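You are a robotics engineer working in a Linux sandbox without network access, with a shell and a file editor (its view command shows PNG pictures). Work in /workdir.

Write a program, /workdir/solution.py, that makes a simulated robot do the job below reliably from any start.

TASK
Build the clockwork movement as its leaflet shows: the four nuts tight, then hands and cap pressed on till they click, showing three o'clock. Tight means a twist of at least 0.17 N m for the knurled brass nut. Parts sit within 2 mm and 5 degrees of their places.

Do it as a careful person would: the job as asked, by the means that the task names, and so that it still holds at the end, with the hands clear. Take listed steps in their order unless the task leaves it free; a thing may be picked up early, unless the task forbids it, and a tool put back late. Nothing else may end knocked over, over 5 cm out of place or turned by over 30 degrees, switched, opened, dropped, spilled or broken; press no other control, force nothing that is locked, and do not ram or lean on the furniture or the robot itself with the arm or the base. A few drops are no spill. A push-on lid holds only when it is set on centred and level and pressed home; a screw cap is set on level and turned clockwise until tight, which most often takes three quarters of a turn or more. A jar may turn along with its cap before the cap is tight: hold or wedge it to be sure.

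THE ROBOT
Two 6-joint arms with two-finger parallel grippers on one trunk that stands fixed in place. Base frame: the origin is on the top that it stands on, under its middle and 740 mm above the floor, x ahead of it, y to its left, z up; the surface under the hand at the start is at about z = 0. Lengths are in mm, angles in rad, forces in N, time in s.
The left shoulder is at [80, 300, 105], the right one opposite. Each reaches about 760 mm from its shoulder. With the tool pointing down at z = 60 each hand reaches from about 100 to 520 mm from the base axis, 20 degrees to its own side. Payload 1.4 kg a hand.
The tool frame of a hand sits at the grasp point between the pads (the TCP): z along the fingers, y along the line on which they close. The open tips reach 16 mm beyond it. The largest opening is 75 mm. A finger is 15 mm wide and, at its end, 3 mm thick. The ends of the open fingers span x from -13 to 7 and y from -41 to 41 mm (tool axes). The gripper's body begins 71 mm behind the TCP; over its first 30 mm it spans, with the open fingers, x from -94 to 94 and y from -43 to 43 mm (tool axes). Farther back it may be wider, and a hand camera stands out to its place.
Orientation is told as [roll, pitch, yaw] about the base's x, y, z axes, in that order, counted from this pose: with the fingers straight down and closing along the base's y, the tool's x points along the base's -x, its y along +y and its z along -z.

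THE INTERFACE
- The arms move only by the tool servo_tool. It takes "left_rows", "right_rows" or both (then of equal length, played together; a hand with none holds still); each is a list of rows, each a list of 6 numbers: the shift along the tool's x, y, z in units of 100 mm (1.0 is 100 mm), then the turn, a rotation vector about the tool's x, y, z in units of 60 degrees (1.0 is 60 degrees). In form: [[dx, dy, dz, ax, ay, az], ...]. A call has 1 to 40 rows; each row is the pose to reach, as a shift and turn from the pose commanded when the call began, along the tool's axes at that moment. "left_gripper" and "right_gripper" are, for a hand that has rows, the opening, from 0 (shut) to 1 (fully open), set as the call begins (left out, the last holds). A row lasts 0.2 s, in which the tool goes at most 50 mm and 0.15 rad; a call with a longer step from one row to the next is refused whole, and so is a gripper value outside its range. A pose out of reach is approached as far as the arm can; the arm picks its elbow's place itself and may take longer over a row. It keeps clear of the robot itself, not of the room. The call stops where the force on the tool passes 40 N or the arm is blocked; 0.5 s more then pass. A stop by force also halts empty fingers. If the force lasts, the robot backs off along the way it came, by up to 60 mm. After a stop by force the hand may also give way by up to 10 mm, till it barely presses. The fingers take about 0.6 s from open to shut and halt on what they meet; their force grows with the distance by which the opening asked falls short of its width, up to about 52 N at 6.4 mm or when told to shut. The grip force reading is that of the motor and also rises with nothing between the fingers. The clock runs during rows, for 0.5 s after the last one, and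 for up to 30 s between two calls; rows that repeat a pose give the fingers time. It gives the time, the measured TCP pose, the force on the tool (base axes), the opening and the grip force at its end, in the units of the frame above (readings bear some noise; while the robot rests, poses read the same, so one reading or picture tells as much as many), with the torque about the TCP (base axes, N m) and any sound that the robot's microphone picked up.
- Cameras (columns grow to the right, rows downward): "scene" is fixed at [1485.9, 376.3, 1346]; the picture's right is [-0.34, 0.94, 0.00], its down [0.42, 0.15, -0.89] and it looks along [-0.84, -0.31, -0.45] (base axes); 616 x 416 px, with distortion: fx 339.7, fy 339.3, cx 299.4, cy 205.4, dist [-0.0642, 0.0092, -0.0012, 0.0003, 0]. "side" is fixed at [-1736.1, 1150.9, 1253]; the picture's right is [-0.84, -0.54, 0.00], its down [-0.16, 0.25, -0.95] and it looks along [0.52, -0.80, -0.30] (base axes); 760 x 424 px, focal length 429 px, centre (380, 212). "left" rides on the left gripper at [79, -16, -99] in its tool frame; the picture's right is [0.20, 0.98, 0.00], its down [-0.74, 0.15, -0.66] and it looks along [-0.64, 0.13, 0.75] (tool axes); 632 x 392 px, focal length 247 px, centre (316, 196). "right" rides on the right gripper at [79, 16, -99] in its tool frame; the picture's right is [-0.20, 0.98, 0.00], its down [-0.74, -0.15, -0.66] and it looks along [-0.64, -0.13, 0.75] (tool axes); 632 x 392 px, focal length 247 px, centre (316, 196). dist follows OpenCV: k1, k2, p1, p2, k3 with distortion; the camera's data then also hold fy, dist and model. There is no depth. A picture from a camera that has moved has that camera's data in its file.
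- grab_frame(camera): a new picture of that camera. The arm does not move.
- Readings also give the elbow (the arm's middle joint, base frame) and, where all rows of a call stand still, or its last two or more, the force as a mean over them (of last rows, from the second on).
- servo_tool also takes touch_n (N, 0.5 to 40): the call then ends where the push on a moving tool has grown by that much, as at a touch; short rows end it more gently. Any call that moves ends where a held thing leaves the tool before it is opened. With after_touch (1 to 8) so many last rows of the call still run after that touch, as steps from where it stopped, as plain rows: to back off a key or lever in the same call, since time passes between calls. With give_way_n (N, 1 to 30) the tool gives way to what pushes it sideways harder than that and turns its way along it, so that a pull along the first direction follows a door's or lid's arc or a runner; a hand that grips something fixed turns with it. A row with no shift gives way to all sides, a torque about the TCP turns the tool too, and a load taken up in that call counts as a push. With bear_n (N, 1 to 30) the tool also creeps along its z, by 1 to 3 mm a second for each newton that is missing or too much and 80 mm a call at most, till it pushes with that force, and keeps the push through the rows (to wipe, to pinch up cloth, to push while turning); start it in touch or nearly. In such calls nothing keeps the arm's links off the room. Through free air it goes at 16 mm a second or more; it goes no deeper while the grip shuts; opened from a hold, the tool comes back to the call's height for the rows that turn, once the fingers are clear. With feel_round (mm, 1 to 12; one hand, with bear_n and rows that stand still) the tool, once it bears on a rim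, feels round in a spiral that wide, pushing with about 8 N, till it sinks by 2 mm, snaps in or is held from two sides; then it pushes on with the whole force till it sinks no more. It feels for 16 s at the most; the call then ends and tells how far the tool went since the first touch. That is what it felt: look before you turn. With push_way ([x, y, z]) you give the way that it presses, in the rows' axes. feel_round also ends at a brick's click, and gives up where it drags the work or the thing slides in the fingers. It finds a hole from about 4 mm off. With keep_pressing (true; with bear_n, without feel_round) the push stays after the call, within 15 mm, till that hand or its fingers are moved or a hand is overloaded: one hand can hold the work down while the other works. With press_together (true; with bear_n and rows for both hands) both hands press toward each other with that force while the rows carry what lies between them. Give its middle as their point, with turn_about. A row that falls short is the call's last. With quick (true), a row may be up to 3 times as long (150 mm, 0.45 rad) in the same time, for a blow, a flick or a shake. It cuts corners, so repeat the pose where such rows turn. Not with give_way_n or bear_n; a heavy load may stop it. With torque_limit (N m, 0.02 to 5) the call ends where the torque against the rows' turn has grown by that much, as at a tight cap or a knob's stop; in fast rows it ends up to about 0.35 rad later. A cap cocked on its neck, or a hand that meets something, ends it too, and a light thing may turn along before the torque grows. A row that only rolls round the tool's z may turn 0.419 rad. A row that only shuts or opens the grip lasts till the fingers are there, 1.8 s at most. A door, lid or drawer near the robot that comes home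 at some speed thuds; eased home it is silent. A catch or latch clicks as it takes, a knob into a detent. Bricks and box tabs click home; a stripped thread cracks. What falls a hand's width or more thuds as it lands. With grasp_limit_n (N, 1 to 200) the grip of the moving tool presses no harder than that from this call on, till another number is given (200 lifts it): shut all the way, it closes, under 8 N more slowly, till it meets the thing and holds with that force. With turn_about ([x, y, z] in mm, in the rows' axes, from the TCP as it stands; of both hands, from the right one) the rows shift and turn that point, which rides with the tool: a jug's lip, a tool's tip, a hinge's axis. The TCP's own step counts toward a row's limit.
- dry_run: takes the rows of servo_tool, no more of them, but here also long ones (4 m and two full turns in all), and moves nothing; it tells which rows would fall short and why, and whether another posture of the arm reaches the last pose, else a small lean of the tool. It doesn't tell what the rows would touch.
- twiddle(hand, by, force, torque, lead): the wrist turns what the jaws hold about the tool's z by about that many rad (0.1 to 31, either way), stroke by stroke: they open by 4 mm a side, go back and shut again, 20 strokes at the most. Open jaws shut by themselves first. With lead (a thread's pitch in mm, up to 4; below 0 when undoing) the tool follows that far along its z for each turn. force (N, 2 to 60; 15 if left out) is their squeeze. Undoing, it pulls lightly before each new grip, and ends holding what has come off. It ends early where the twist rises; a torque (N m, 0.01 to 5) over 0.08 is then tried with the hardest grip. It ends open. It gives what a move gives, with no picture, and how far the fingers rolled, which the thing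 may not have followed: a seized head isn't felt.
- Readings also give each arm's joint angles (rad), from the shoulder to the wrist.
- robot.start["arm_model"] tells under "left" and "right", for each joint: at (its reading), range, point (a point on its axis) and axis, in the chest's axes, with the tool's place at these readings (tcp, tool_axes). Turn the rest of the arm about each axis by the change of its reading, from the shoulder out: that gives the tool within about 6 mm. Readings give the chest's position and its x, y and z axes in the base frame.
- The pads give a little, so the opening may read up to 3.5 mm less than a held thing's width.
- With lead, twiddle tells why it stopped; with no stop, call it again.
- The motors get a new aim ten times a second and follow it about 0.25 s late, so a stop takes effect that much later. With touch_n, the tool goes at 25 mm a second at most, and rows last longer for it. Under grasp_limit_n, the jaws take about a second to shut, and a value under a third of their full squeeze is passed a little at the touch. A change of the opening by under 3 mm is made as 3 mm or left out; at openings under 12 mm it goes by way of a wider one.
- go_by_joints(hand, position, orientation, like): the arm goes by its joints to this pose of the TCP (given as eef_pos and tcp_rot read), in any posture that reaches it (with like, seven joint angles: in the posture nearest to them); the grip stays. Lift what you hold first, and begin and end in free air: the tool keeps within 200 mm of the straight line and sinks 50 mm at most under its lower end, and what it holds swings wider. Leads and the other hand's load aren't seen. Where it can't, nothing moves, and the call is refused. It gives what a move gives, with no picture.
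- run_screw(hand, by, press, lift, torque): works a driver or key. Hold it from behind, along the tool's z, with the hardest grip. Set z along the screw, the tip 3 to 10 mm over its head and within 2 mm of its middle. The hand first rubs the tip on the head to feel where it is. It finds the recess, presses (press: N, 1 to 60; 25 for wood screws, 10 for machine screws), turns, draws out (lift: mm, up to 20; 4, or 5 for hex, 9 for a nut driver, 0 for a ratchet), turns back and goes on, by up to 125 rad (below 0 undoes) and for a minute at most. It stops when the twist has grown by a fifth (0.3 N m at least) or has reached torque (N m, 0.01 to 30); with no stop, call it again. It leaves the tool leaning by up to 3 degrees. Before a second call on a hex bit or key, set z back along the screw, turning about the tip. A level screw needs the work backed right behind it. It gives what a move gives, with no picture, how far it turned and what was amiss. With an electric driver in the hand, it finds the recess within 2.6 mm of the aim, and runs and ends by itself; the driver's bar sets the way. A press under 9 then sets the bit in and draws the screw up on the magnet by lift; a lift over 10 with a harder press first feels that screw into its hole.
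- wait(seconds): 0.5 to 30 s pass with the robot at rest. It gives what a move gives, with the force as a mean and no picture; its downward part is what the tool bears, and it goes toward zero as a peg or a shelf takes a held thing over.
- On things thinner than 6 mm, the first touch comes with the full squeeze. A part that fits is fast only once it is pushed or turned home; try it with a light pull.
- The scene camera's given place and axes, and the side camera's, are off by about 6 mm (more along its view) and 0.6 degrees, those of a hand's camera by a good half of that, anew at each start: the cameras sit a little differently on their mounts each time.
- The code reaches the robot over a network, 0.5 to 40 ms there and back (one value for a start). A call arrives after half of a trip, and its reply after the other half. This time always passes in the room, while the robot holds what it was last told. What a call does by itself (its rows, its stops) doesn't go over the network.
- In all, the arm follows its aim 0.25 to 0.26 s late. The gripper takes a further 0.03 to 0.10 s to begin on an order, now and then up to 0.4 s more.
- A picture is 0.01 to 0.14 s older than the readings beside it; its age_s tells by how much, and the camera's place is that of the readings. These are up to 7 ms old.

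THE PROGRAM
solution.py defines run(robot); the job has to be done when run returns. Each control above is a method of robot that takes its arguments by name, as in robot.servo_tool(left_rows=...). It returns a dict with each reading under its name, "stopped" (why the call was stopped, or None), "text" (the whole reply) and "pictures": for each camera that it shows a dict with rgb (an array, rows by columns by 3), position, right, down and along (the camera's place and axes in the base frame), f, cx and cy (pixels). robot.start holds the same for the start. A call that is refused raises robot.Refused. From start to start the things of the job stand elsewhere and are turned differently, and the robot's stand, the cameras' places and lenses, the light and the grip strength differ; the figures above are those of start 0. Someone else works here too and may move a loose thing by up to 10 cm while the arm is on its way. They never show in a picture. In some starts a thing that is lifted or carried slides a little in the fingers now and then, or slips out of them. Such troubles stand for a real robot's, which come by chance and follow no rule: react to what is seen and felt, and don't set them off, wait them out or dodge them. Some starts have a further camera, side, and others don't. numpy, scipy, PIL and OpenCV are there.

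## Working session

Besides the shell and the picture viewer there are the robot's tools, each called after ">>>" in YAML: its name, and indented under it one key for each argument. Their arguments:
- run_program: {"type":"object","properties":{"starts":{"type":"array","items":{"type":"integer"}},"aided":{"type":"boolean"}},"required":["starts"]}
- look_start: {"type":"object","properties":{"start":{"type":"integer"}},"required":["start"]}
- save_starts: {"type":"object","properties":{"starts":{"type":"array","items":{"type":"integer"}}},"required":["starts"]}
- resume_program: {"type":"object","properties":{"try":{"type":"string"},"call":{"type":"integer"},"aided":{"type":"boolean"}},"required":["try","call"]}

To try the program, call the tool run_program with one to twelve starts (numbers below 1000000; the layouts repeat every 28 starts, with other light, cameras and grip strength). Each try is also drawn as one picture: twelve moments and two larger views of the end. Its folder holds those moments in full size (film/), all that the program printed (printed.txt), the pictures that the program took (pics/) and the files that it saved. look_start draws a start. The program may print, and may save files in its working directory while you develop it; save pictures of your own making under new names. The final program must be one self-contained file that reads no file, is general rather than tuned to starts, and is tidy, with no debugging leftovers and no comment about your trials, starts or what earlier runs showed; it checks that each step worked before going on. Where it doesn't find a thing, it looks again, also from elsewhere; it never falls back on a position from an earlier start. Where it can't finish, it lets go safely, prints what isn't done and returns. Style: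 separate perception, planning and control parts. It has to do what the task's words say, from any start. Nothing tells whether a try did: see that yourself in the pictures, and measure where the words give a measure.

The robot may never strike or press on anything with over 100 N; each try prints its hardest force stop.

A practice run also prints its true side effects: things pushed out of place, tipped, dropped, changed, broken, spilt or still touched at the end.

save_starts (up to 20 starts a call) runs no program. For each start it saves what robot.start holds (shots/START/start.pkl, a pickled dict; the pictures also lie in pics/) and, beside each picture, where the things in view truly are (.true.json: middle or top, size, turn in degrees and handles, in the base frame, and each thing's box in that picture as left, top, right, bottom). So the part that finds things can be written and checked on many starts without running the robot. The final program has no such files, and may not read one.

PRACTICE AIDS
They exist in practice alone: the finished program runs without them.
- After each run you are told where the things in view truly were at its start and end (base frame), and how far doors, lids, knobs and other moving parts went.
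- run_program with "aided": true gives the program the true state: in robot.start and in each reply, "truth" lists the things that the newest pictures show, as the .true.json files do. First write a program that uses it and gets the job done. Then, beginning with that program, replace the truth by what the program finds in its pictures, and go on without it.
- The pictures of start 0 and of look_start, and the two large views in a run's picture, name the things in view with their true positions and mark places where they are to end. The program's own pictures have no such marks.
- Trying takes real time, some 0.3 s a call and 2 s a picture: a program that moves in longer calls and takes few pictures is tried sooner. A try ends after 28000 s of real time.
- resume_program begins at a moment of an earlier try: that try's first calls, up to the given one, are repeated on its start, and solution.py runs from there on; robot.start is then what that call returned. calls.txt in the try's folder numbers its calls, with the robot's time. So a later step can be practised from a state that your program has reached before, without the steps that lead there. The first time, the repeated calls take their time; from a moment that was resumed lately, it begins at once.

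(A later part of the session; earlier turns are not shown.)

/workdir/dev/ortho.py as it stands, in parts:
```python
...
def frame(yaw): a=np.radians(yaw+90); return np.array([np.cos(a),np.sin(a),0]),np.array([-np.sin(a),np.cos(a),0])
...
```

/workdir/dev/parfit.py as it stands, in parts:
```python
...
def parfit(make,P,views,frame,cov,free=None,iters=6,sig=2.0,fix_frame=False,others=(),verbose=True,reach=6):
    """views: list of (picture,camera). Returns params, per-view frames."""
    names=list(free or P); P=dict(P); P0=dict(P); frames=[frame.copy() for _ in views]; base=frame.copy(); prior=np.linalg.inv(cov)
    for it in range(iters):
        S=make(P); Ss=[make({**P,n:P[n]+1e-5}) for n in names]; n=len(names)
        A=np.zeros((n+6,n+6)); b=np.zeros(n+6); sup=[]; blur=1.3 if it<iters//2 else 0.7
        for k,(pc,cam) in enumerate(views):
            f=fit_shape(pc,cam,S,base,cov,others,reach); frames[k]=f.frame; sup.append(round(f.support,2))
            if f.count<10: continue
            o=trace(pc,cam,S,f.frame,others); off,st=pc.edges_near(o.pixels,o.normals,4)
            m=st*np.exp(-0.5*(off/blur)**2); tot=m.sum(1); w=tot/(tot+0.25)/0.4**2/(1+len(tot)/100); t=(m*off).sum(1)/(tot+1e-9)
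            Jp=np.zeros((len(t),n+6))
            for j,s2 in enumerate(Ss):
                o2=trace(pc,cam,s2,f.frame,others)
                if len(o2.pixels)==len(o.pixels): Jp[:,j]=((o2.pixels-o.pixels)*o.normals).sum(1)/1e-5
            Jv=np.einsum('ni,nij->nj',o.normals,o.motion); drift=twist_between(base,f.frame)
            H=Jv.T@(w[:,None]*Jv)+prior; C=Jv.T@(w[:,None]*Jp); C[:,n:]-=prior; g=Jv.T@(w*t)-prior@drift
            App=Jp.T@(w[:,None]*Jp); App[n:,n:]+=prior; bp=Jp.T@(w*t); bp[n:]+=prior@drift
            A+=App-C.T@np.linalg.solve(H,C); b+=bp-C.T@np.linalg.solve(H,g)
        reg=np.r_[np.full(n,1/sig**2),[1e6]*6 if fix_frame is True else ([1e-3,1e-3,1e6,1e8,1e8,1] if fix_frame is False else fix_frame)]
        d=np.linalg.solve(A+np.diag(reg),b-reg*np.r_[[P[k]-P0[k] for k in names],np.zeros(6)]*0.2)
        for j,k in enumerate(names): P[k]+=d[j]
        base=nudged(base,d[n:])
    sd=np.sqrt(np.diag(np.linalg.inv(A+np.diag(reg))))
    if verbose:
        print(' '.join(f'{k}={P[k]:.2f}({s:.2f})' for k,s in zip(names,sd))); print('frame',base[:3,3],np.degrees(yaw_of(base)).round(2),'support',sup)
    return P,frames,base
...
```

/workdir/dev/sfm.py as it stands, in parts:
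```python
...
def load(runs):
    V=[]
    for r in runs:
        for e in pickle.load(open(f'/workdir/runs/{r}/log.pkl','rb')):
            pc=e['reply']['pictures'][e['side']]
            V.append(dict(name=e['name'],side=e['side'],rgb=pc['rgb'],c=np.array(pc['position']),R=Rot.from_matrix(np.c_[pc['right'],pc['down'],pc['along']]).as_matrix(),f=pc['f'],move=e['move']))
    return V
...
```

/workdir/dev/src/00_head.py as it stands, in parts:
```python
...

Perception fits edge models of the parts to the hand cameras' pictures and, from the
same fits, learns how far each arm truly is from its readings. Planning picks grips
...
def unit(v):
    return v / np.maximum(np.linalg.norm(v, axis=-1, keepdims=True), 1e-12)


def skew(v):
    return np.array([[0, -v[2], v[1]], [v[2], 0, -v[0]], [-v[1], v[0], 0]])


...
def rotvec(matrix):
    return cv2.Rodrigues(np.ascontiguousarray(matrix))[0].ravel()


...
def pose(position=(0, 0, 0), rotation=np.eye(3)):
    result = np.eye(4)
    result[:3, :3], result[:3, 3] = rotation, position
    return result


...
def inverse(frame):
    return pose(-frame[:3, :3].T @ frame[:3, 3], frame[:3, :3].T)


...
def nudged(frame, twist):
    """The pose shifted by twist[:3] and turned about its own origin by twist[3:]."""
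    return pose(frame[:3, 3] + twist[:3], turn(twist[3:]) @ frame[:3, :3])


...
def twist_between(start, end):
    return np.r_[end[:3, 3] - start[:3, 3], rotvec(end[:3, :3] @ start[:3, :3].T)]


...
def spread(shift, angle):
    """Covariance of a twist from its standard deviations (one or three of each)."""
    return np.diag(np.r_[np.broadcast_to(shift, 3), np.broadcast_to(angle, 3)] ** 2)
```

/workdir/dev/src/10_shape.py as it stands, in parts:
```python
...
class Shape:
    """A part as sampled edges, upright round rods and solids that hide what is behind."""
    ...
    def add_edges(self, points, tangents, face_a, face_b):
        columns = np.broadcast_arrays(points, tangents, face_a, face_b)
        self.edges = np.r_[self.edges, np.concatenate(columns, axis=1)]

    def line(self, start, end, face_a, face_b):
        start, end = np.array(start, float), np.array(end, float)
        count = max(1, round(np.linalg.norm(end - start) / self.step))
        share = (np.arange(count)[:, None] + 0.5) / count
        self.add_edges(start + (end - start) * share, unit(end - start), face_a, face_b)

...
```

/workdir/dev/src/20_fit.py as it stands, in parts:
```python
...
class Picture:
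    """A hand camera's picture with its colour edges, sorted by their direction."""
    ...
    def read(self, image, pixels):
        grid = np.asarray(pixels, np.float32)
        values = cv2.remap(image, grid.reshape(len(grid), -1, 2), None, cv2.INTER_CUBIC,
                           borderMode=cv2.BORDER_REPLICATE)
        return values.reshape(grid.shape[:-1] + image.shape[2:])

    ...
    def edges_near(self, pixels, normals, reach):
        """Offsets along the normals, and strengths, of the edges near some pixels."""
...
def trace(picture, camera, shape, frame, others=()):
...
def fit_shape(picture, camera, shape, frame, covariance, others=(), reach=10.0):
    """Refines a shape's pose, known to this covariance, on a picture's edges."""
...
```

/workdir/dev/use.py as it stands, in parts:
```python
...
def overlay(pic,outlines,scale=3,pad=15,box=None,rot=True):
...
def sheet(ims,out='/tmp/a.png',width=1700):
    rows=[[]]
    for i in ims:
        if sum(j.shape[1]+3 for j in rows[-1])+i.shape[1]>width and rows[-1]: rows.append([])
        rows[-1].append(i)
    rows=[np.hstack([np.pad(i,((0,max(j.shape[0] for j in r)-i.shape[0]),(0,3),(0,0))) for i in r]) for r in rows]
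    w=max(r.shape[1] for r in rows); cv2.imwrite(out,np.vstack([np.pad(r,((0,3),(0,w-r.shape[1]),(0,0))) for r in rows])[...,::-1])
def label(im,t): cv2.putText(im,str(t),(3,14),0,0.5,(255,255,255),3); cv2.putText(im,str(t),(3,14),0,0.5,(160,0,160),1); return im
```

>>> run_program:
  starts: [4]
  aided: true

```text
start 4: the program ran to its end; ended at 47 s after 58 calls; force stops 0; side effects: none; picture: runs/007_start4/film.png
truly, at the start (base frame, mm): clock back plate middle [307.0, 107.0, 59.0], turned -89.0 degrees; great wheel middle [210.0, 303.0, 37.0], turned -76.0 degrees; minute wheel middle [293.0, 372.0, 37.0], turned -76.0 degrees; small wheel middle [316.0, 281.0, 37.0], turned -76.0 degrees; escape wheel middle [377.0, 391.0, 37.0], turned -76.0 degrees; blue steel anchor middle [398.0, 304.0, 37.0], turned -76.0 degrees; clock front plate middle [338.0, -268.0, 21.0], turned -94.0 degrees; clock dial middle [394.0, -79.0, 6.0], turned -78.0 degrees; knurled brass nut middle [130.0, -8.0, 7.0], turned -111.0 degrees; knurled brass nut middle [154.0, -124.0, 7.0], turned -81.0 degrees; knurled brass nut middle [208.0, -200.0, 7.0], turned -117.0 degrees; knurled brass nut middle [121.0, -223.0, 7.0], turned -52.0 degrees; short hour hand middle [244.0, -126.0, 5.0], turned -80.0 degrees; long minute hand middle [230.0, -10.0, 4.0], turned -76.0 degrees; domed brass cap middle [203.0, -88.0, 6.0], turned -125.0 degrees; plate rest middle [338.0, -268.0, 7.0], turned -94.0 degrees
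truly, at the end (base frame, mm): clock back plate middle [307.0, 107.0, 59.0], turned -89.0 degrees; great wheel middle [210.0, 303.0, 37.0], turned -76.0 degrees; minute wheel middle [293.0, 372.0, 37.0], turned -76.0 degrees; small wheel middle [316.0, 281.0, 37.0], turned -76.0 degrees; escape wheel middle [377.0, 391.0, 37.0], turned -76.0 degrees; blue steel anchor middle [398.0, 304.0, 37.0], turned -76.0 degrees; clock front plate middle [338.0, -268.0, 21.0], turned -94.0 degrees; clock dial middle [394.0, -79.0, 6.0], turned -78.0 degrees; knurled brass nut middle [130.0, -8.0, 7.0], turned -111.0 degrees; knurled brass nut middle [154.0, -124.0, 7.0], turned -81.0 degrees; knurled brass nut middle [208.0, -200.0, 7.0], turned -117.0 degrees; knurled brass nut middle [121.0, -223.0, 7.0], turned -52.0 degrees; short hour hand middle [244.0, -126.0, 5.0], turned -80.0 degrees; long minute hand middle [230.0, -10.0, 4.0], turned -76.0 degrees; domed brass cap middle [203.0, -88.0, 6.0], turned -125.0 degrees; plate rest middle [338.0, -268.0, 7.0], turned -94.0 degrees
] [0.004 0.003 0.   ] 24.3
right cmd [ 330. -180.  150.] [ 0.  -0.3  0.4] err [-0.1 -0.1 -0.4] [0.004 0.007 0.007] None [0.9, -0.2, 0.3] [ 0.414 -0.014  1.731  1.127  1.567  0.009] []
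right cmd [ 330. -180.  150.] [ 0.  -0.3  0.4] err [-0.1 -0.1 -0.4] [0.004 0.007 0.007] None [-0.2, 0.6, 0.6] [ 0.414 -0.014  1.731  1.129  1.567  0.009] []
75.0 0.1
right cmd [ 330. -180.  150.] [ 0.  -0.3  0.4] err [-0.4  0.5 -1. ] [0.005 0.005 0.001] None [0.3, -0.8, 0.3] [ 0.415 -0.016  1.737  1.124  1.567  0.016] []
60.0 0.1
right cmd [ 330. -180.  150.] [ 0.  -0.3  0.4] err [-0.4  0.6 -0.9] [-0.001  0.003  0.005] None [-0.3, -0.7, 0.3] [ 0.421 -0.016  1.737  1.124  1.576  0.016] []
45.0 0.0
right cmd [ 330. -180.  150.] [ 0.  -0.3  0.4] err [-0.6  0.1 -0.9] [-0.002  0.005  0.003] None [-0.2, 0.0, -0.1] [ 0.419 -0.016  1.737  1.126  1.574  0.014] []
34.0 0.1
right cmd [ 330. -180.  150.] [ 0.  -0.3  0.4] err [-0.5  0.3 -0.7] [-0.     0.001  0.003] None [0.7, 0.1, 1.1] [ 0.419 -0.017  1.738  1.122  1.576  0.016] []
23.0 0.0
right cmd [ 330. -180.  150.] [ 0.  -0.3  0.4] err [-0.8  0.  -0.7] [-0.001  0.003  0.003] None [-0.5, 0.3, 0.2] [ 0.419 -0.017  1.737  1.126  1.574  0.014] []
11.0 0.0
right cmd [ 330. -180.  150.] [ 0.  -0.3  0.4] err [-0.8 -0.6 -0.7] [-0.002  0.005  0.003] None [0.9, -1.3, -0.9] [ 0.419 -0.017  1.737  1.126  1.574  0.014] []
0.0 40.0
right cmd [ 330. -300.  130.] [-0.  -0.1 -0. ] err [-1.4  0.2 -0.8] [-0.002 -0.003 -0.   ] None [-0.7, -0.6, 0.3] [0.002 0.059 1.735 1.244 1.573 0.002] []
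right cmd [ 330. -300.  130.] [-0.  -0.1 -0. ] err [-1.4  0.2 -0.8] [-0.002 -0.003 -0.   ] None [-0.9, 0.8, -0.3] [0.002 0.059 1.735 1.244 1.573 0.002] []
0.0 40.2
right cmd [ 330. -300.  130.] [-0.  -0.1 -0. ] err [-1.3  0.  -0.8] [-0.002 -0.003 -0.   ] None [-0.1, 0.5, -0.5] [0.002 0.059 1.735 1.243 1.573 0.002] []
15.0 0.1
right cmd [ 330. -300.  130.] [-0.  -0.1 -0. ] err [-1.3  0.3 -0.8] [-0.002 -0.005 -0.   ] None [-0.4, 0.7, -0.4] [0.002 0.059 1.735 1.243 1.573 0.002] []
26.0 0.0
right cmd [ 330. -300.  130.] [-0.  -0.1 -0. ] err [-1.3  0.  -0.7] [-0.002 -0.005 -0.   ] None [-0.4, -0.2, 0.4] [0.002 0.059 1.735 1.243 1.573 0.002] []
37.0 0.1
right cmd [ 330. -300.  130.] [-0.  -0.1 -0. ] err [-1.2  0.2 -0.7] [-0.002 -0.005  0.002] None [-1.0, 0.6, -0.5] [0.002 0.059 1.735 1.243 1.573 0.002] []
52.1 0.1
right cmd [ 330. -300.  130.] [-0.  -0.1 -0. ] err [-1.3 -0.1 -0.7] [-0.002 -0.005  0.002] None [0.0, 0.8, 0.5] [0.002 0.059 1.735 1.243 1.573 0.   ] []
75.0 0.1
```

View /tmp/a.png

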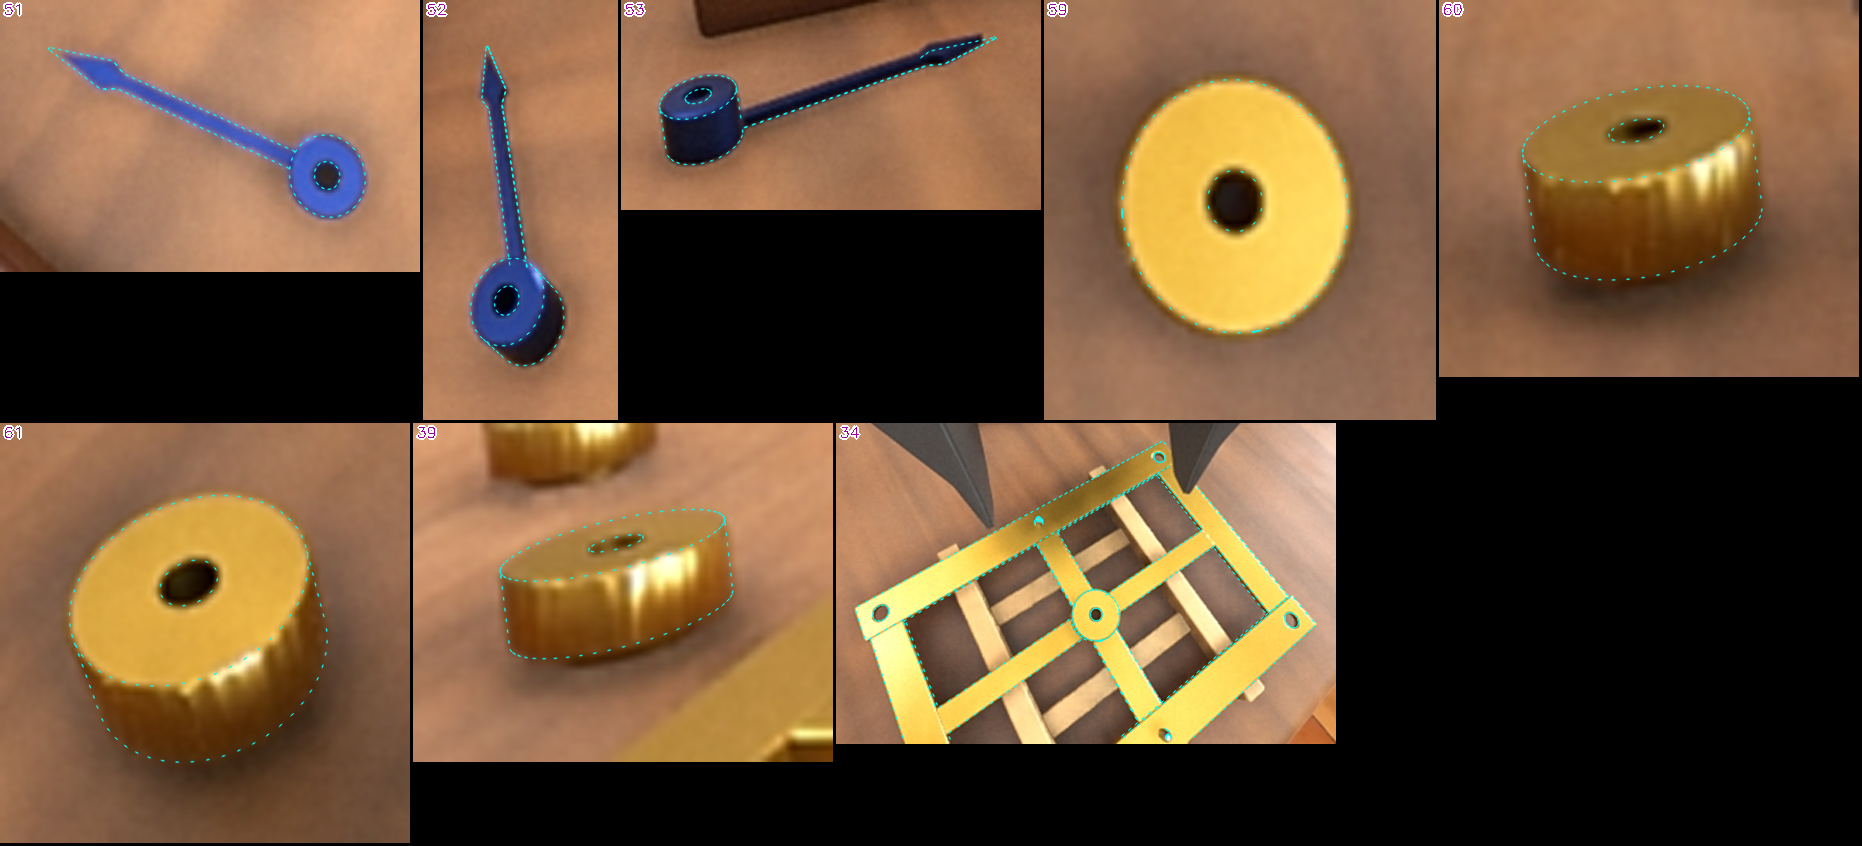

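```bash
cd /workdir/dev; python - <<'E'
exec(open('use.py').read())
L=pickle.load(open('/workdir/runs/007_start4/log.pkl','rb'))
ims=[]
for i in (0,3,6,13,16,19):
    l=L[i]; im=l['reply']['pictures'][l['side']]['rgb']
    im=(255*(im/255.)**0.55).astype(np.uint8)
    im=cv2.resize(im[110:,90:550],None,fx=2.2,fy=2.2,interpolation=cv2.INTER_CUBIC)
    for x in range(100,550,50): cv2.putText(im,str(x),(int((x-90)*2.2),30),0,0.4,(255,0,255)); cv2.line(im,(int((x-90+.5)*2.2),0),(int((x-90+.5)*2.2),20),(255,0,255))
    for y in range(150,392,50): cv2.putText(im,str(y),(20,int((y-110)*2.2)),0,0.4,(255,0,255)); cv2.line(im,(0,int((y-110+.5)*2.2)),(20,int((y-110+.5)*2.2)),(255,0,255))
    ims.append(label(im,(l['side'],l['move'][l['side']+'_width'])))
sheet(ims,width=2100)
E
```

```text
(no output)
```

View /tmp/a.png

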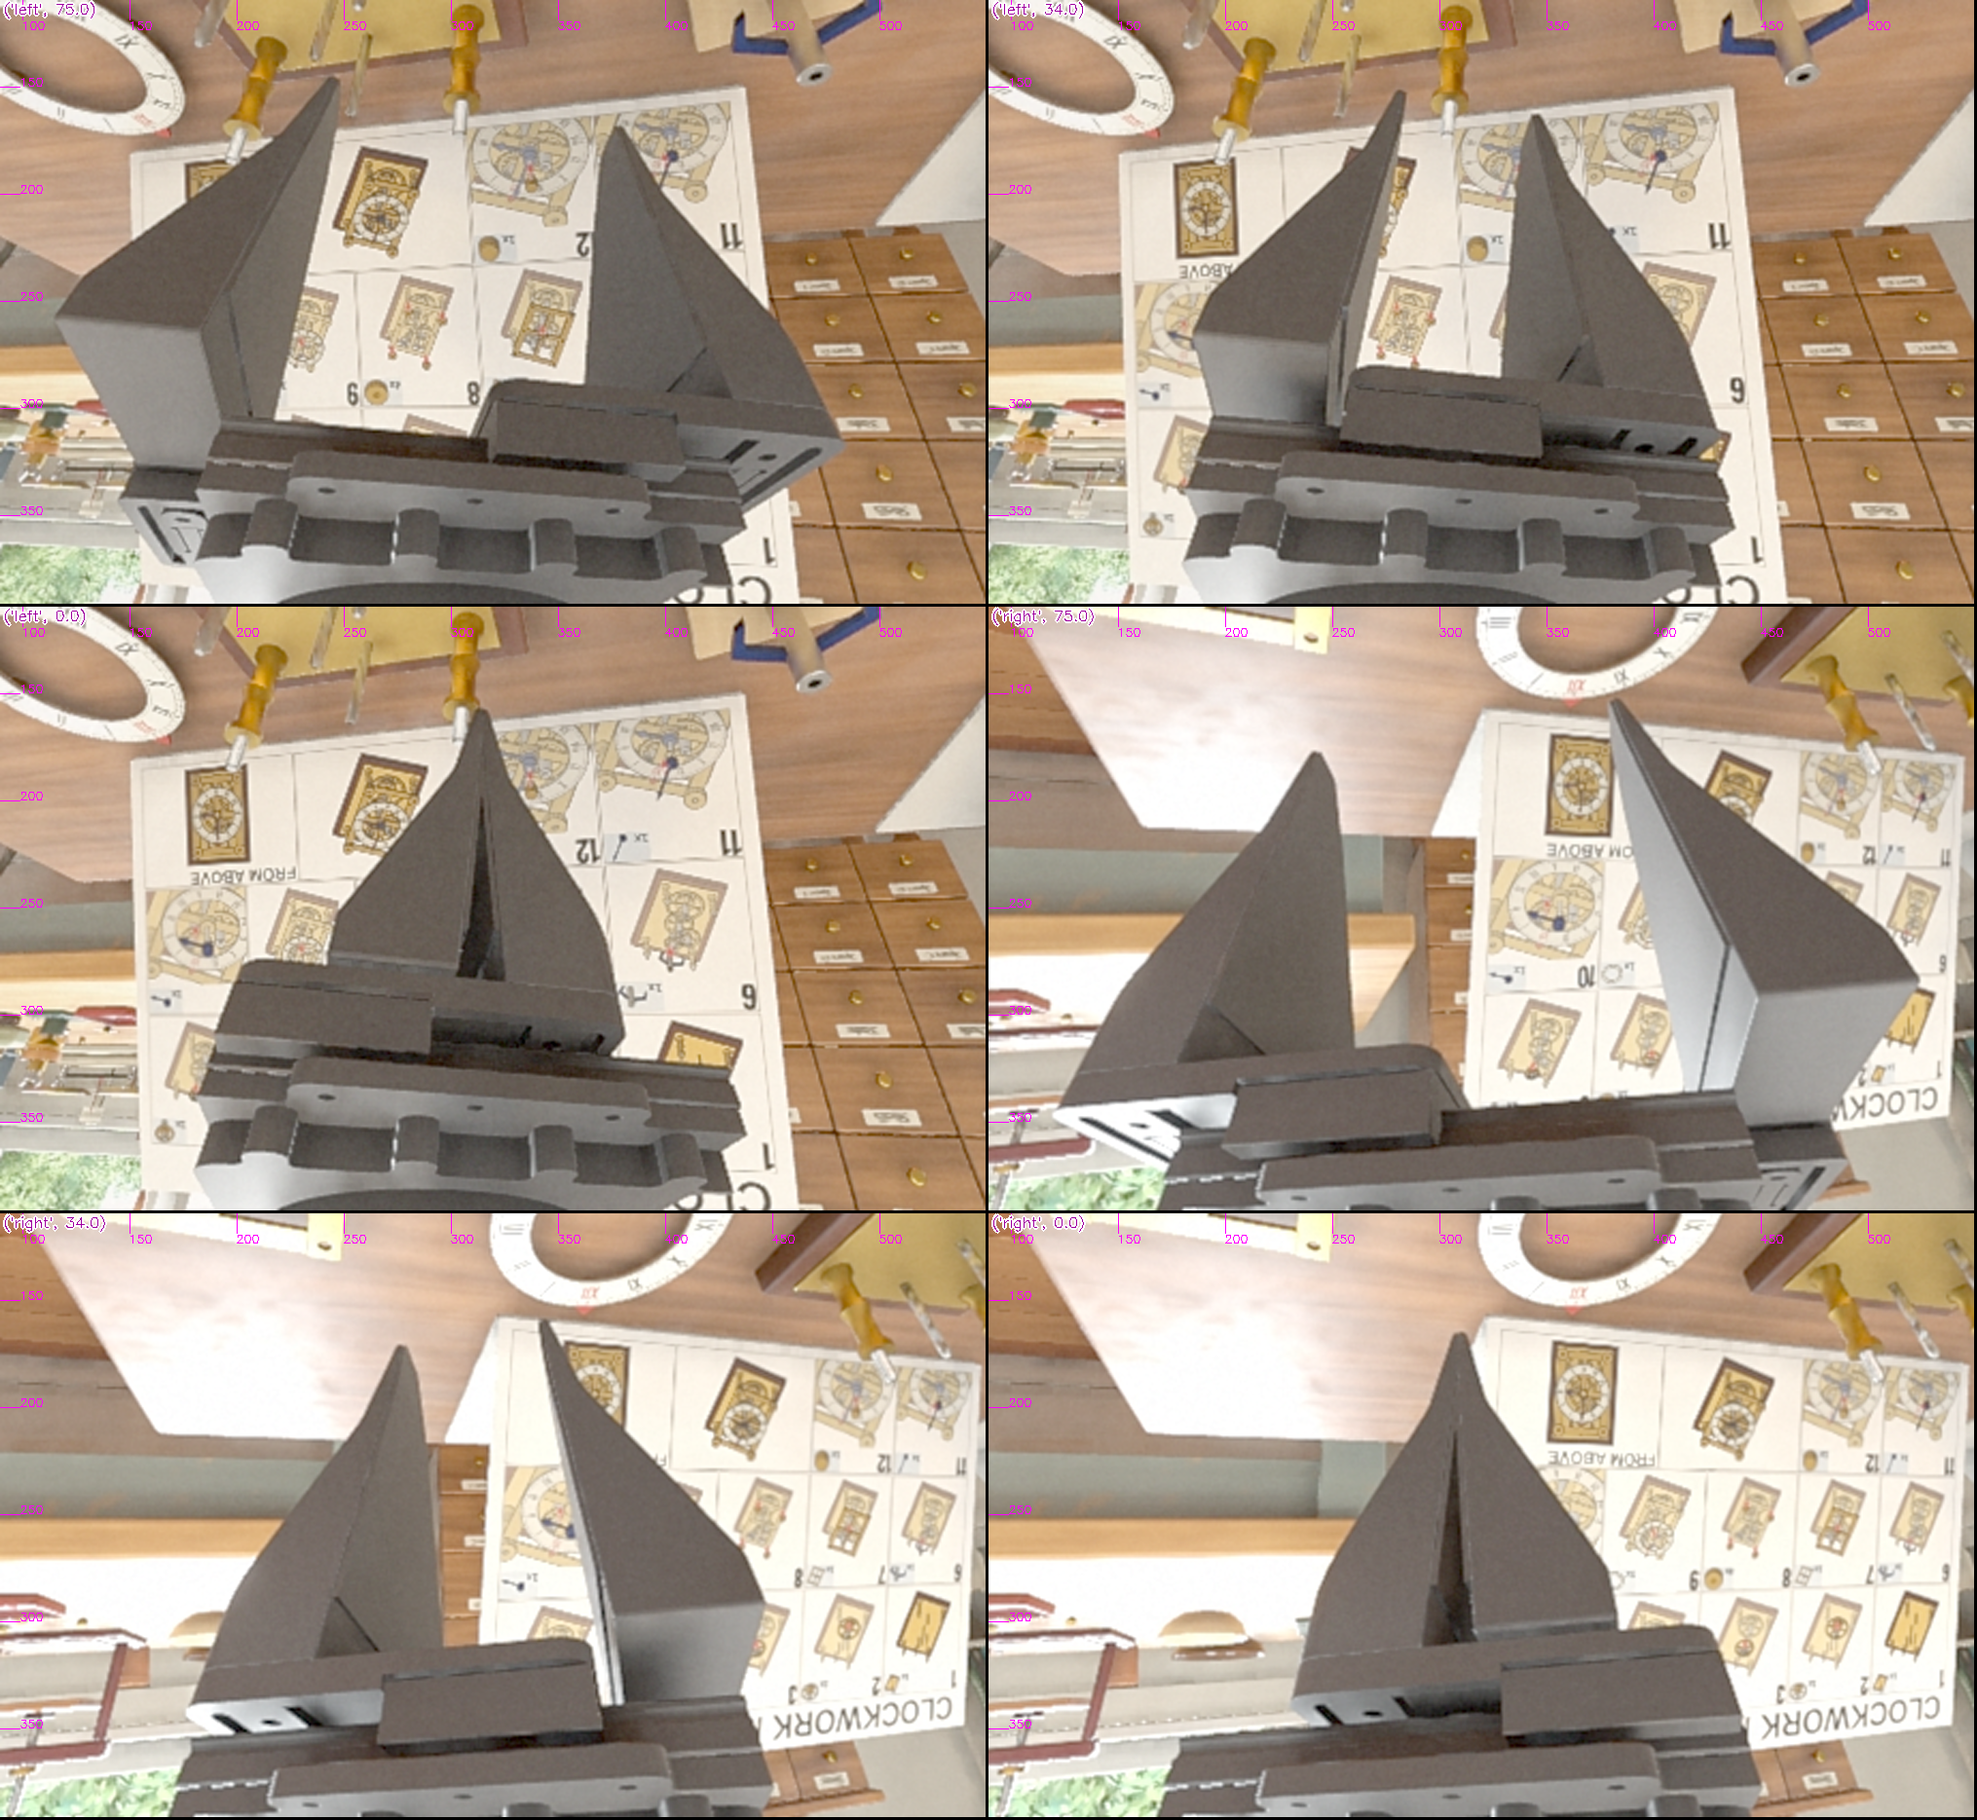

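```bash
cd /workdir/dev; cat > fing0.py <<'E'
exec(open('use.py').read())
L=pickle.load(open('/workdir/runs/007_start4/log.pkl','rb'))
st=pickle.load(open('/workdir/shots/4/start.pkl','rb'))
def toolpose(r,s): return pose(r[s+'_eef_pos'],Rotation.from_euler('xyz',r[s+'_tcp_rot']).as_matrix()@TOOL_DOWN)
def mount(st,s):
    pc=st['pictures'][s]; return inverse(toolpose(st,s))@pose(pc['position'],np.c_[pc['right'],pc['down'],pc['along']])
M={s:mount(st,s) for s in ('left','right')}
if __name__=='__main__':
  print(M)
  for k in (0,1,2,3,5,8):
    s2=pickle.load(open(f'/workdir/shots/{k}/start.pkl','rb')); print(mount(s2,'left')[:3,3],rotvec(mount(s2,'left')[:3,:3])*57.3,mount(s2,'right')[:3,3],rotvec(mount(s2,'right')[:3,:3])*57.3)
  M['left'][:3,3]=(81.4,-16.4,-107.4); M['right'][:3,3]=(80.2,17.9,-97.3)
  def tri(side,sg,obs):
    A=np.zeros((3,3));B=np.zeros(3)
    for w,(x,y) in obs:
        x/=0.98867;y/=0.98867; x%=1015; y%=623
        px=np.array([90+x/2.2-.5,110+y/2.2-.5]); d=unit(M[side][:3,:3]@np.r_[(px-[315.5,195.5])/246.9,1]); c=M[side][:3,3]-Y*sg*w/2
        Q=np.eye(3)-np.outer(d,d); A+=Q;B+=Q@c
    return np.linalg.solve(A,B)
  for n,side,sg,obs in [('tip','left',-1,[(75,(337,79)),(34,(1421,92)),(0,(487,721))]),('kink','left',-1,[(75,(278,150)),(34,(1378,163)),(0,(461,790))]),('sh','left',-1,[(75,(78,283)),(34,(1228,300)),(0,(345,925))]),('ob','left',-1,[(75,(57,319)),(34,(1214,336)),(0,(334,966))]),('ib','left',-1,[(75,(200,333)),(34,(1346,348)),(0,(464,977))]),
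   ('tip','left',1,[(75,(629,128)),(34,(1558,117)),(0,(490,721))]),('kink','left',1,[(75,(676,202)),(34,(1592,189)),(0,(513,792))]),('sh','left',1,[(75,(806,345)),(34,(1704,330)),(0,(615,935))]),('fartip','left',1,[(75,(611,152)),(34,(1541,142))]),('notch','left',1,[(75,(717,353)),(34,(1609,345))]),
   ('tip','right',1,[(75,(1638,711)),(34,(552,1342)),(0,(1484,1353))]),('kink','right',1,[(75,(1698,778)),(34,(595,1412)),(0,(1510,1420))]),('sh','right',1,[(75,(1912,942)),(34,(755,1573)),(0,(1633,1592))]),('ob','right',1,[(75,(1948,992)),(34,(777,1624)),(0,(1644,1642))]),('ib','right',1,[(75,(1786,1008)),(34,(624,1638)),(0,(1497,1652))]),
   ('tip','right',-1,[(75,(1336,764)),(34,(408,1366)),(0,(1481,1353))]),('fartip','right',-1,[(75,(1355,795)),(34,(424,1397))])]:
    print(n,side,sg,tri(side,sg,obs))
E
python fing0.py
```

```text
{'left': array([[  0.2 ,  -0.74,  -0.64,  79.44],
       [  0.98,   0.15,   0.13, -16.14],
       [ -0.  ,  -0.66,   0.75, -99.82],
       [  0.  ,   0.  ,   0.  ,   1.  ]]), 'right': array([[ -0.2 ,  -0.74,  -0.64,  78.88],
       [  0.98,  -0.15,  -0.13,  16.05],
       [ -0.  ,  -0.66,   0.75, -99.4 ],
       [  0.  ,   0.  ,   0.  ,   1.  ]])}
[ 79.51 -16.1  -99.71] [-34.44 -27.82  74.77] [ 78.96  15.95 -99.62] [-29.52 -36.08  96.85]
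[ 78.54 -16.25 -99.83] [-34.37 -27.98  74.7 ] [ 79.35  16.53 -99.14] [-29.49 -36.35  96.75]
[  78.74  -16.34 -100.07] [-34.3  -27.96  74.75] [ 79.05  16.64 -99.29] [-29.57 -36.31  96.9 ]
[ 78.68 -16.45 -99.93] [-34.35 -27.97  74.65] [ 79.27  16.39 -99.29] [-29.66 -36.24  96.76]
[ 78.54 -16.34 -99.62] [-34.4  -28.06  74.7 ] [ 79.15  16.8  -99.81] [-29.52 -36.25  96.84]
[ 79.3  -16.9  -99.52] [-34.36 -28.11  74.67] [ 78.53  16.1  -99.53] [-29.54 -36.26  96.84]
tip left -1 [ 8.75 -2.73  9.49]
kink left -1 [  8.51  -8.34 -19.92]
sh left -1 [ 10.08 -24.69 -58.15]
ob left -1 [  8.29 -25.03 -63.49]
ib left -1 [  9.69  -6.07 -63.94]
tip left 1 [ 8.68 -1.62  9.92]
kink left 1 [  9.91   3.13 -18.91]
sh left 1 [  7.38  21.   -51.15]
fartip left 1 [ 1.12 -4.18  8.49]
notch left 1 [  7.3    1.68 -55.99]
tip right 1 [ 7.19  0.38 13.46]
kink right 1 [  7.89   6.56 -14.55]
sh right 1 [  7.86  23.5  -54.84]
ob right 1 [  8.11  23.5  -62.44]
ib right 1 [  9.54   3.8  -62.91]
tip right -1 [ 8.73 -0.44 11.22]
fartip right -1 [-3.87 -0.67 13.92]
```

```bash
cd /workdir/dev; cat > fing1.py <<'E'
exec(open('fing0.py').read().split("if __name__")[0])
from scipy.optimize import least_squares
Mn={s:pose((79,y,-99.6),M[s][:3,:3]) for s,y in (('left',-16.3),('right',16.3))}
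def sections(p): return [(16,p['n0'],p['f0'],0,p['o0']),(p['za'],p['n1'],p['f1'],0,p['o1']),(p['zb'],p['n2'],p['f2'],p['i2'],p['o2']),(-54,p['n3'],p['f3'],p['i3'],p['o3'])]
def fingers(p,w):
    s=Shape(2.0)
    for sg in (1,-1):
        C=[np.array([(n,sg*(w/2+i),z),(n,sg*(w/2+o),z),(f,sg*(w/2+i+min(o-i,4)),z),(f,sg*(w/2+i),z)]) for z,n,f,i,o in sections(p)]
        s.line(C[0][0],C[0][1],X,X)
        for k,(a,b) in enumerate(zip(C,C[1:])):
            for j,fa,fb in ((0,X,X),(1,X,X),(3,-Y*sg,-Y*sg)):
                n=(3,12,18)[k]; t=(np.arange(n)[:,None]+.5)/n
                if j==3 and w<40 and sg*p['sg']<0: continue
                if j==0 and (w>25 and sg*p['sg']>0 or w>50): continue
                if w<10 and j!=1: continue
                s.add_edges(a[j]+(b[j]-a[j])*t,unit(b[j]-a[j]),fa,fb)
    return s
P=dict(n0=7.5,f0=-2,o0=2.5,za=11,n1=7.5,f1=-7,o1=3,zb=-15,n2=8,f2=-22,i2=0.5,o2=6.3,n3=8,f3=-44,i3=3,o3=23.3)
views=[]
for l in L: 
    s=l['side']; views.append((Picture(l['reply']['pictures'][s]),s,l['move'][s+'_width'],(4,s)))
for k in range(28):
    if k==4: continue
    s2=pickle.load(open(f'/workdir/shots/{k}/start.pkl','rb'))
    for s in ('left','right'): views.append((Picture(s2['pictures'][s]),s,75.,(k,s)))
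keys=sorted({v[3] for v in views}); F={k:np.eye(4) for k in keys}
def mk(P,v): return fingers({**P,'sg':1 if v[1]=='left' else -1},v[2])
for v in views:
    if v[2]==75:
        f=fit_shape(v[0],Mn[v[1]],mk(P,v),np.eye(4),spread(4,0.005),reach=25); F[v[3]]=f.frame; print(v[3],f.frame[:3,3],round(f.support,2),end=' | ')
names=list(P); P0=dict(P)
for it in range(10):
    n=len(names); N=n+6*len(keys); A=np.zeros((N,N)); b=np.zeros(N); sup=[]; blur=1.5 if it<4 else 0.7
    for v in views:
        pc=v[0]; fr=F[v[3]]; o=trace(pc,Mn[v[1]],mk(P,v),fr); off,stg=pc.edges_near(o.pixels,o.normals,5)
        m=stg*np.exp(-0.5*(off/blur)**2); tot=m.sum(1); w=tot/(tot+0.25)/0.4**2/(1+len(tot)/100); t=(m*off).sum(1)/(tot+1e-9); sup.append(m.max(1).mean())
        J=np.zeros((len(t),N))
        for j,nm in enumerate(names):
            o2=trace(pc,Mn[v[1]],mk({**P,nm:P[nm]+1e-5},v),fr)
            if len(o2.pixels)==len(t): J[:,j]=((o2.pixels-o.pixels)*o.normals).sum(1)/1e-5
        i=n+6*keys.index(v[3]); J[:,i:i+6]=np.einsum('ni,nij->nj',o.normals,o.motion)
        A+=J.T@(w[:,None]*J); b+=J.T@(w*t)
    A[:n,:n]+=np.eye(n)/9; b[:n]-=np.array([P[k]-P0[k] for k in names])/9*0.3
    for j,k in enumerate(keys):
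        i=n+6*j; pr=np.linalg.inv(spread(3.5,0.006)); cam=Mn[k[1]][:3,3]
        T=np.eye(6); T[:3,3:]=-skew(cam); tw=T@twist_between(np.eye(4),F[k])
        A[i:i+6,i:i+6]+=T.T@pr@T; b[i:i+6]-=T.T@pr@tw
    d=np.linalg.solve(A,b)
    for j,k in enumerate(names): P[k]+=d[j]
    for j,k in enumerate(keys): F[k]=nudged(F[k],d[n+6*j:n+6*j+6])
print(); print({k:round(float(v),2) for k,v in P.items()}); print(np.array(sup))
E=np.array([twist_between(Mn[k[1]],inverse(F[k])@Mn[k[1]]) for k in keys]); E[:,3:]*=57.3
print(E.mean(0),E.std(0),np.abs(E).max(0)); print([(inverse(F[4,s])@Mn[s])[:3,3] for s in ('left','right')], E[8:10])
sheet([label(overlay(views[k][0],[trace(views[k][0],Mn[views[k][1]],mk(P,views[k]),F[views[k][3]])],2.6,rot=False),views[k][3]) for k in (0,3,5,13,16,30,41)],width=2100)
E
python fing1.py
```

```text
(4, 'left') [-4.08 -1.26 12.63] 0.51 | (4, 'left') [-3.61 -1.2  11.01] 0.47 | (4, 'right') [-2.99 -2.35  4.21] 0.49 | (4, 'right') [-2.49 -2.33  2.9 ] 0.46 | (0, 'left') [1.93 1.51 2.14] 0.44 | (0, 'right') [-5.03  1.95  5.94] 0.48 | (1, 'left') [-4.06  4.66  4.27] 0.46 | (1, 'right') [-3.32  0.32  4.61] 0.48 | (2, 'left') [-3.    3.18  1.04] 0.46 | (2, 'right') [2.56 2.47 3.11] 0.46 | (3, 'left') [-2.72  2.71  5.59] 0.47 | (3, 'right') [-1.95 -1.05  1.74] 0.46 | (5, 'left') [-2.09  0.96  6.98] 0.5 | (5, 'right') [-4.24  2.17  7.16] 0.47 | (6, 'left') [-1.93  1.62  6.09] 0.46 | (6, 'right') [-6.07 -0.67  5.88] 0.48 | (7, 'left') [-1.77  3.57  6.97] 0.48 | (7, 'right') [-2.78  4.16  8.97] 0.46 | (8, 'left') [2.76 2.35 3.57] 0.46 | (8, 'right') [1.65 2.75 3.63] 0.47 | (9, 'left') [ 1.3  -1.63 -0.39] 0.46 | (9, 'right') [3.79 3.89 4.23] 0.46 | (10, 'left') [-1.4   0.29  0.  ] 0.46 | (10, 'right') [-3.95  3.74  5.36] 0.47 | (11, 'left') [ 2.41 -1.77  4.64] 0.45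 | (11, 'right') [-0.61 -0.64  1.09] 0.49 | (12, 'left') [-1.73  1.64  4.29] 0.48 | (12, 'right') [0.4  3.24 0.97] 0.49 | (13, 'left') [-3.1  -1.19  6.49] 0.45 | (13, 'right') [-1.67  1.31  8.24] 0.49 | (14, 'left') [-0.09  1.37  2.52] 0.48 | (14, 'right') [-3.27 -0.08  6.93] 0.45 | (15, 'left') [ 4.18 -4.62  3.5 ] 0.45 | (15, 'right') [-5.8   2.15  2.22] 0.45 | (16, 'left') [ 3.39 -2.    4.  ] 0.46 | (16, 'right') [-6.15  0.77  8.61] 0.49 | (17, 'left') [ 0.01 -3.35  2.72] 0.44 | (17, 'right') [1.25 2.94 4.67] 0.46 | (18, 'left') [-5.93  1.07  7.48] 0.47 | (18, 'right') [-7.05  0.99  4.43] 0.46 | (19, 'left') [-0.31 -0.64  5.47] 0.45 | (19, 'right') [-7.84  0.99  8.43] 0.51 | (20, 'left') [-1.6  -1.17  4.5 ] 0.44 | (20, 'right') [-2.25 -0.6   7.72] 0.48 | (21, 'left') [-0.49 -0.81 -0.54] 0.43 | (21, 'right') [ 1.54 -1.85  0.8 ] 0.46 | (22, 'left') [-0.16  6.69  8.12] 0.46 | (22, 'right') [-3.41 -3.47 12.76] 0.5 | (23, 'left') [-0.64 -0.14  2.38] 0.43 | (23, 'right') [-1.45  1.3   8.33] 0.49 | (24, 'left') [-1.74  4.23  4.34] 0.47 | (24, 'right') [-2.21 -1.97  6.65] 0.47 | (25, 'left') [-4.07  0.24  4.21] 0.45 | (25, 'right') [1.6  0.5  2.28] 0.48 | (26, 'left') [ 1.43 -0.66  4.32] 0.41 | (26, 'right') [-3.95 -1.43  5.13] 0.47 | (27, 'left') [-5.14  0.95  9.47] 0.46 | (27, 'right') [-3.89  0.16  3.71] 0.47 | 
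{'n0': 8.92, 'f0': 1.65, 'o0': 2.18, 'za': 13.37, 'n1': 6.14, 'f1': -7.34, 'o1': 3.0, 'zb': -11.77, 'n2': 6.37, 'f2': -29.14, 'i2': 0.78, 'o2': 7.33, 'n3': 6.16, 'f3': -67.03, 'i3': 3.42, 'o3': 25.07}
[0.8  0.8  0.77 0.76 0.67 0.7  0.18 0.07 0.61 0.69 0.7  0.76 0.79 0.78 0.79 0.79 0.76 0.72 0.69 0.03 0.13 0.7  0.8  0.79 0.79 0.79 0.79 0.76 0.81 0.81 0.82 0.78 0.81 0.8  0.81 0.82 0.78 0.77 0.81
 0.79 0.79 0.83 0.83 0.8  0.82 0.8  0.8  0.78 0.8  0.8  0.79 0.78 0.81 0.79 0.8  0.78 0.8  0.8  0.8  0.81 0.81 0.81 0.79 0.79 0.79 0.79 0.77 0.81 0.78 0.79 0.8  0.81 0.8  0.81 0.8  0.8  0.79 0.83
 0.8  0.82]
[ 0.21 -0.66  0.26  0.02 -0.01  0.  ] [2.82 2.18 3.03 0.19 0.2  0.13] [5.97 6.31 7.69 0.54 0.57 0.29]
[array([  81.49,  -14.64, -106.32]), array([ 79.94,  18.41, -97.11])] [[ 2.49  1.66 -6.72  0.06 -0.02  0.22]
 [ 0.94  2.11  2.49 -0.1   0.03 -0.05]]
```

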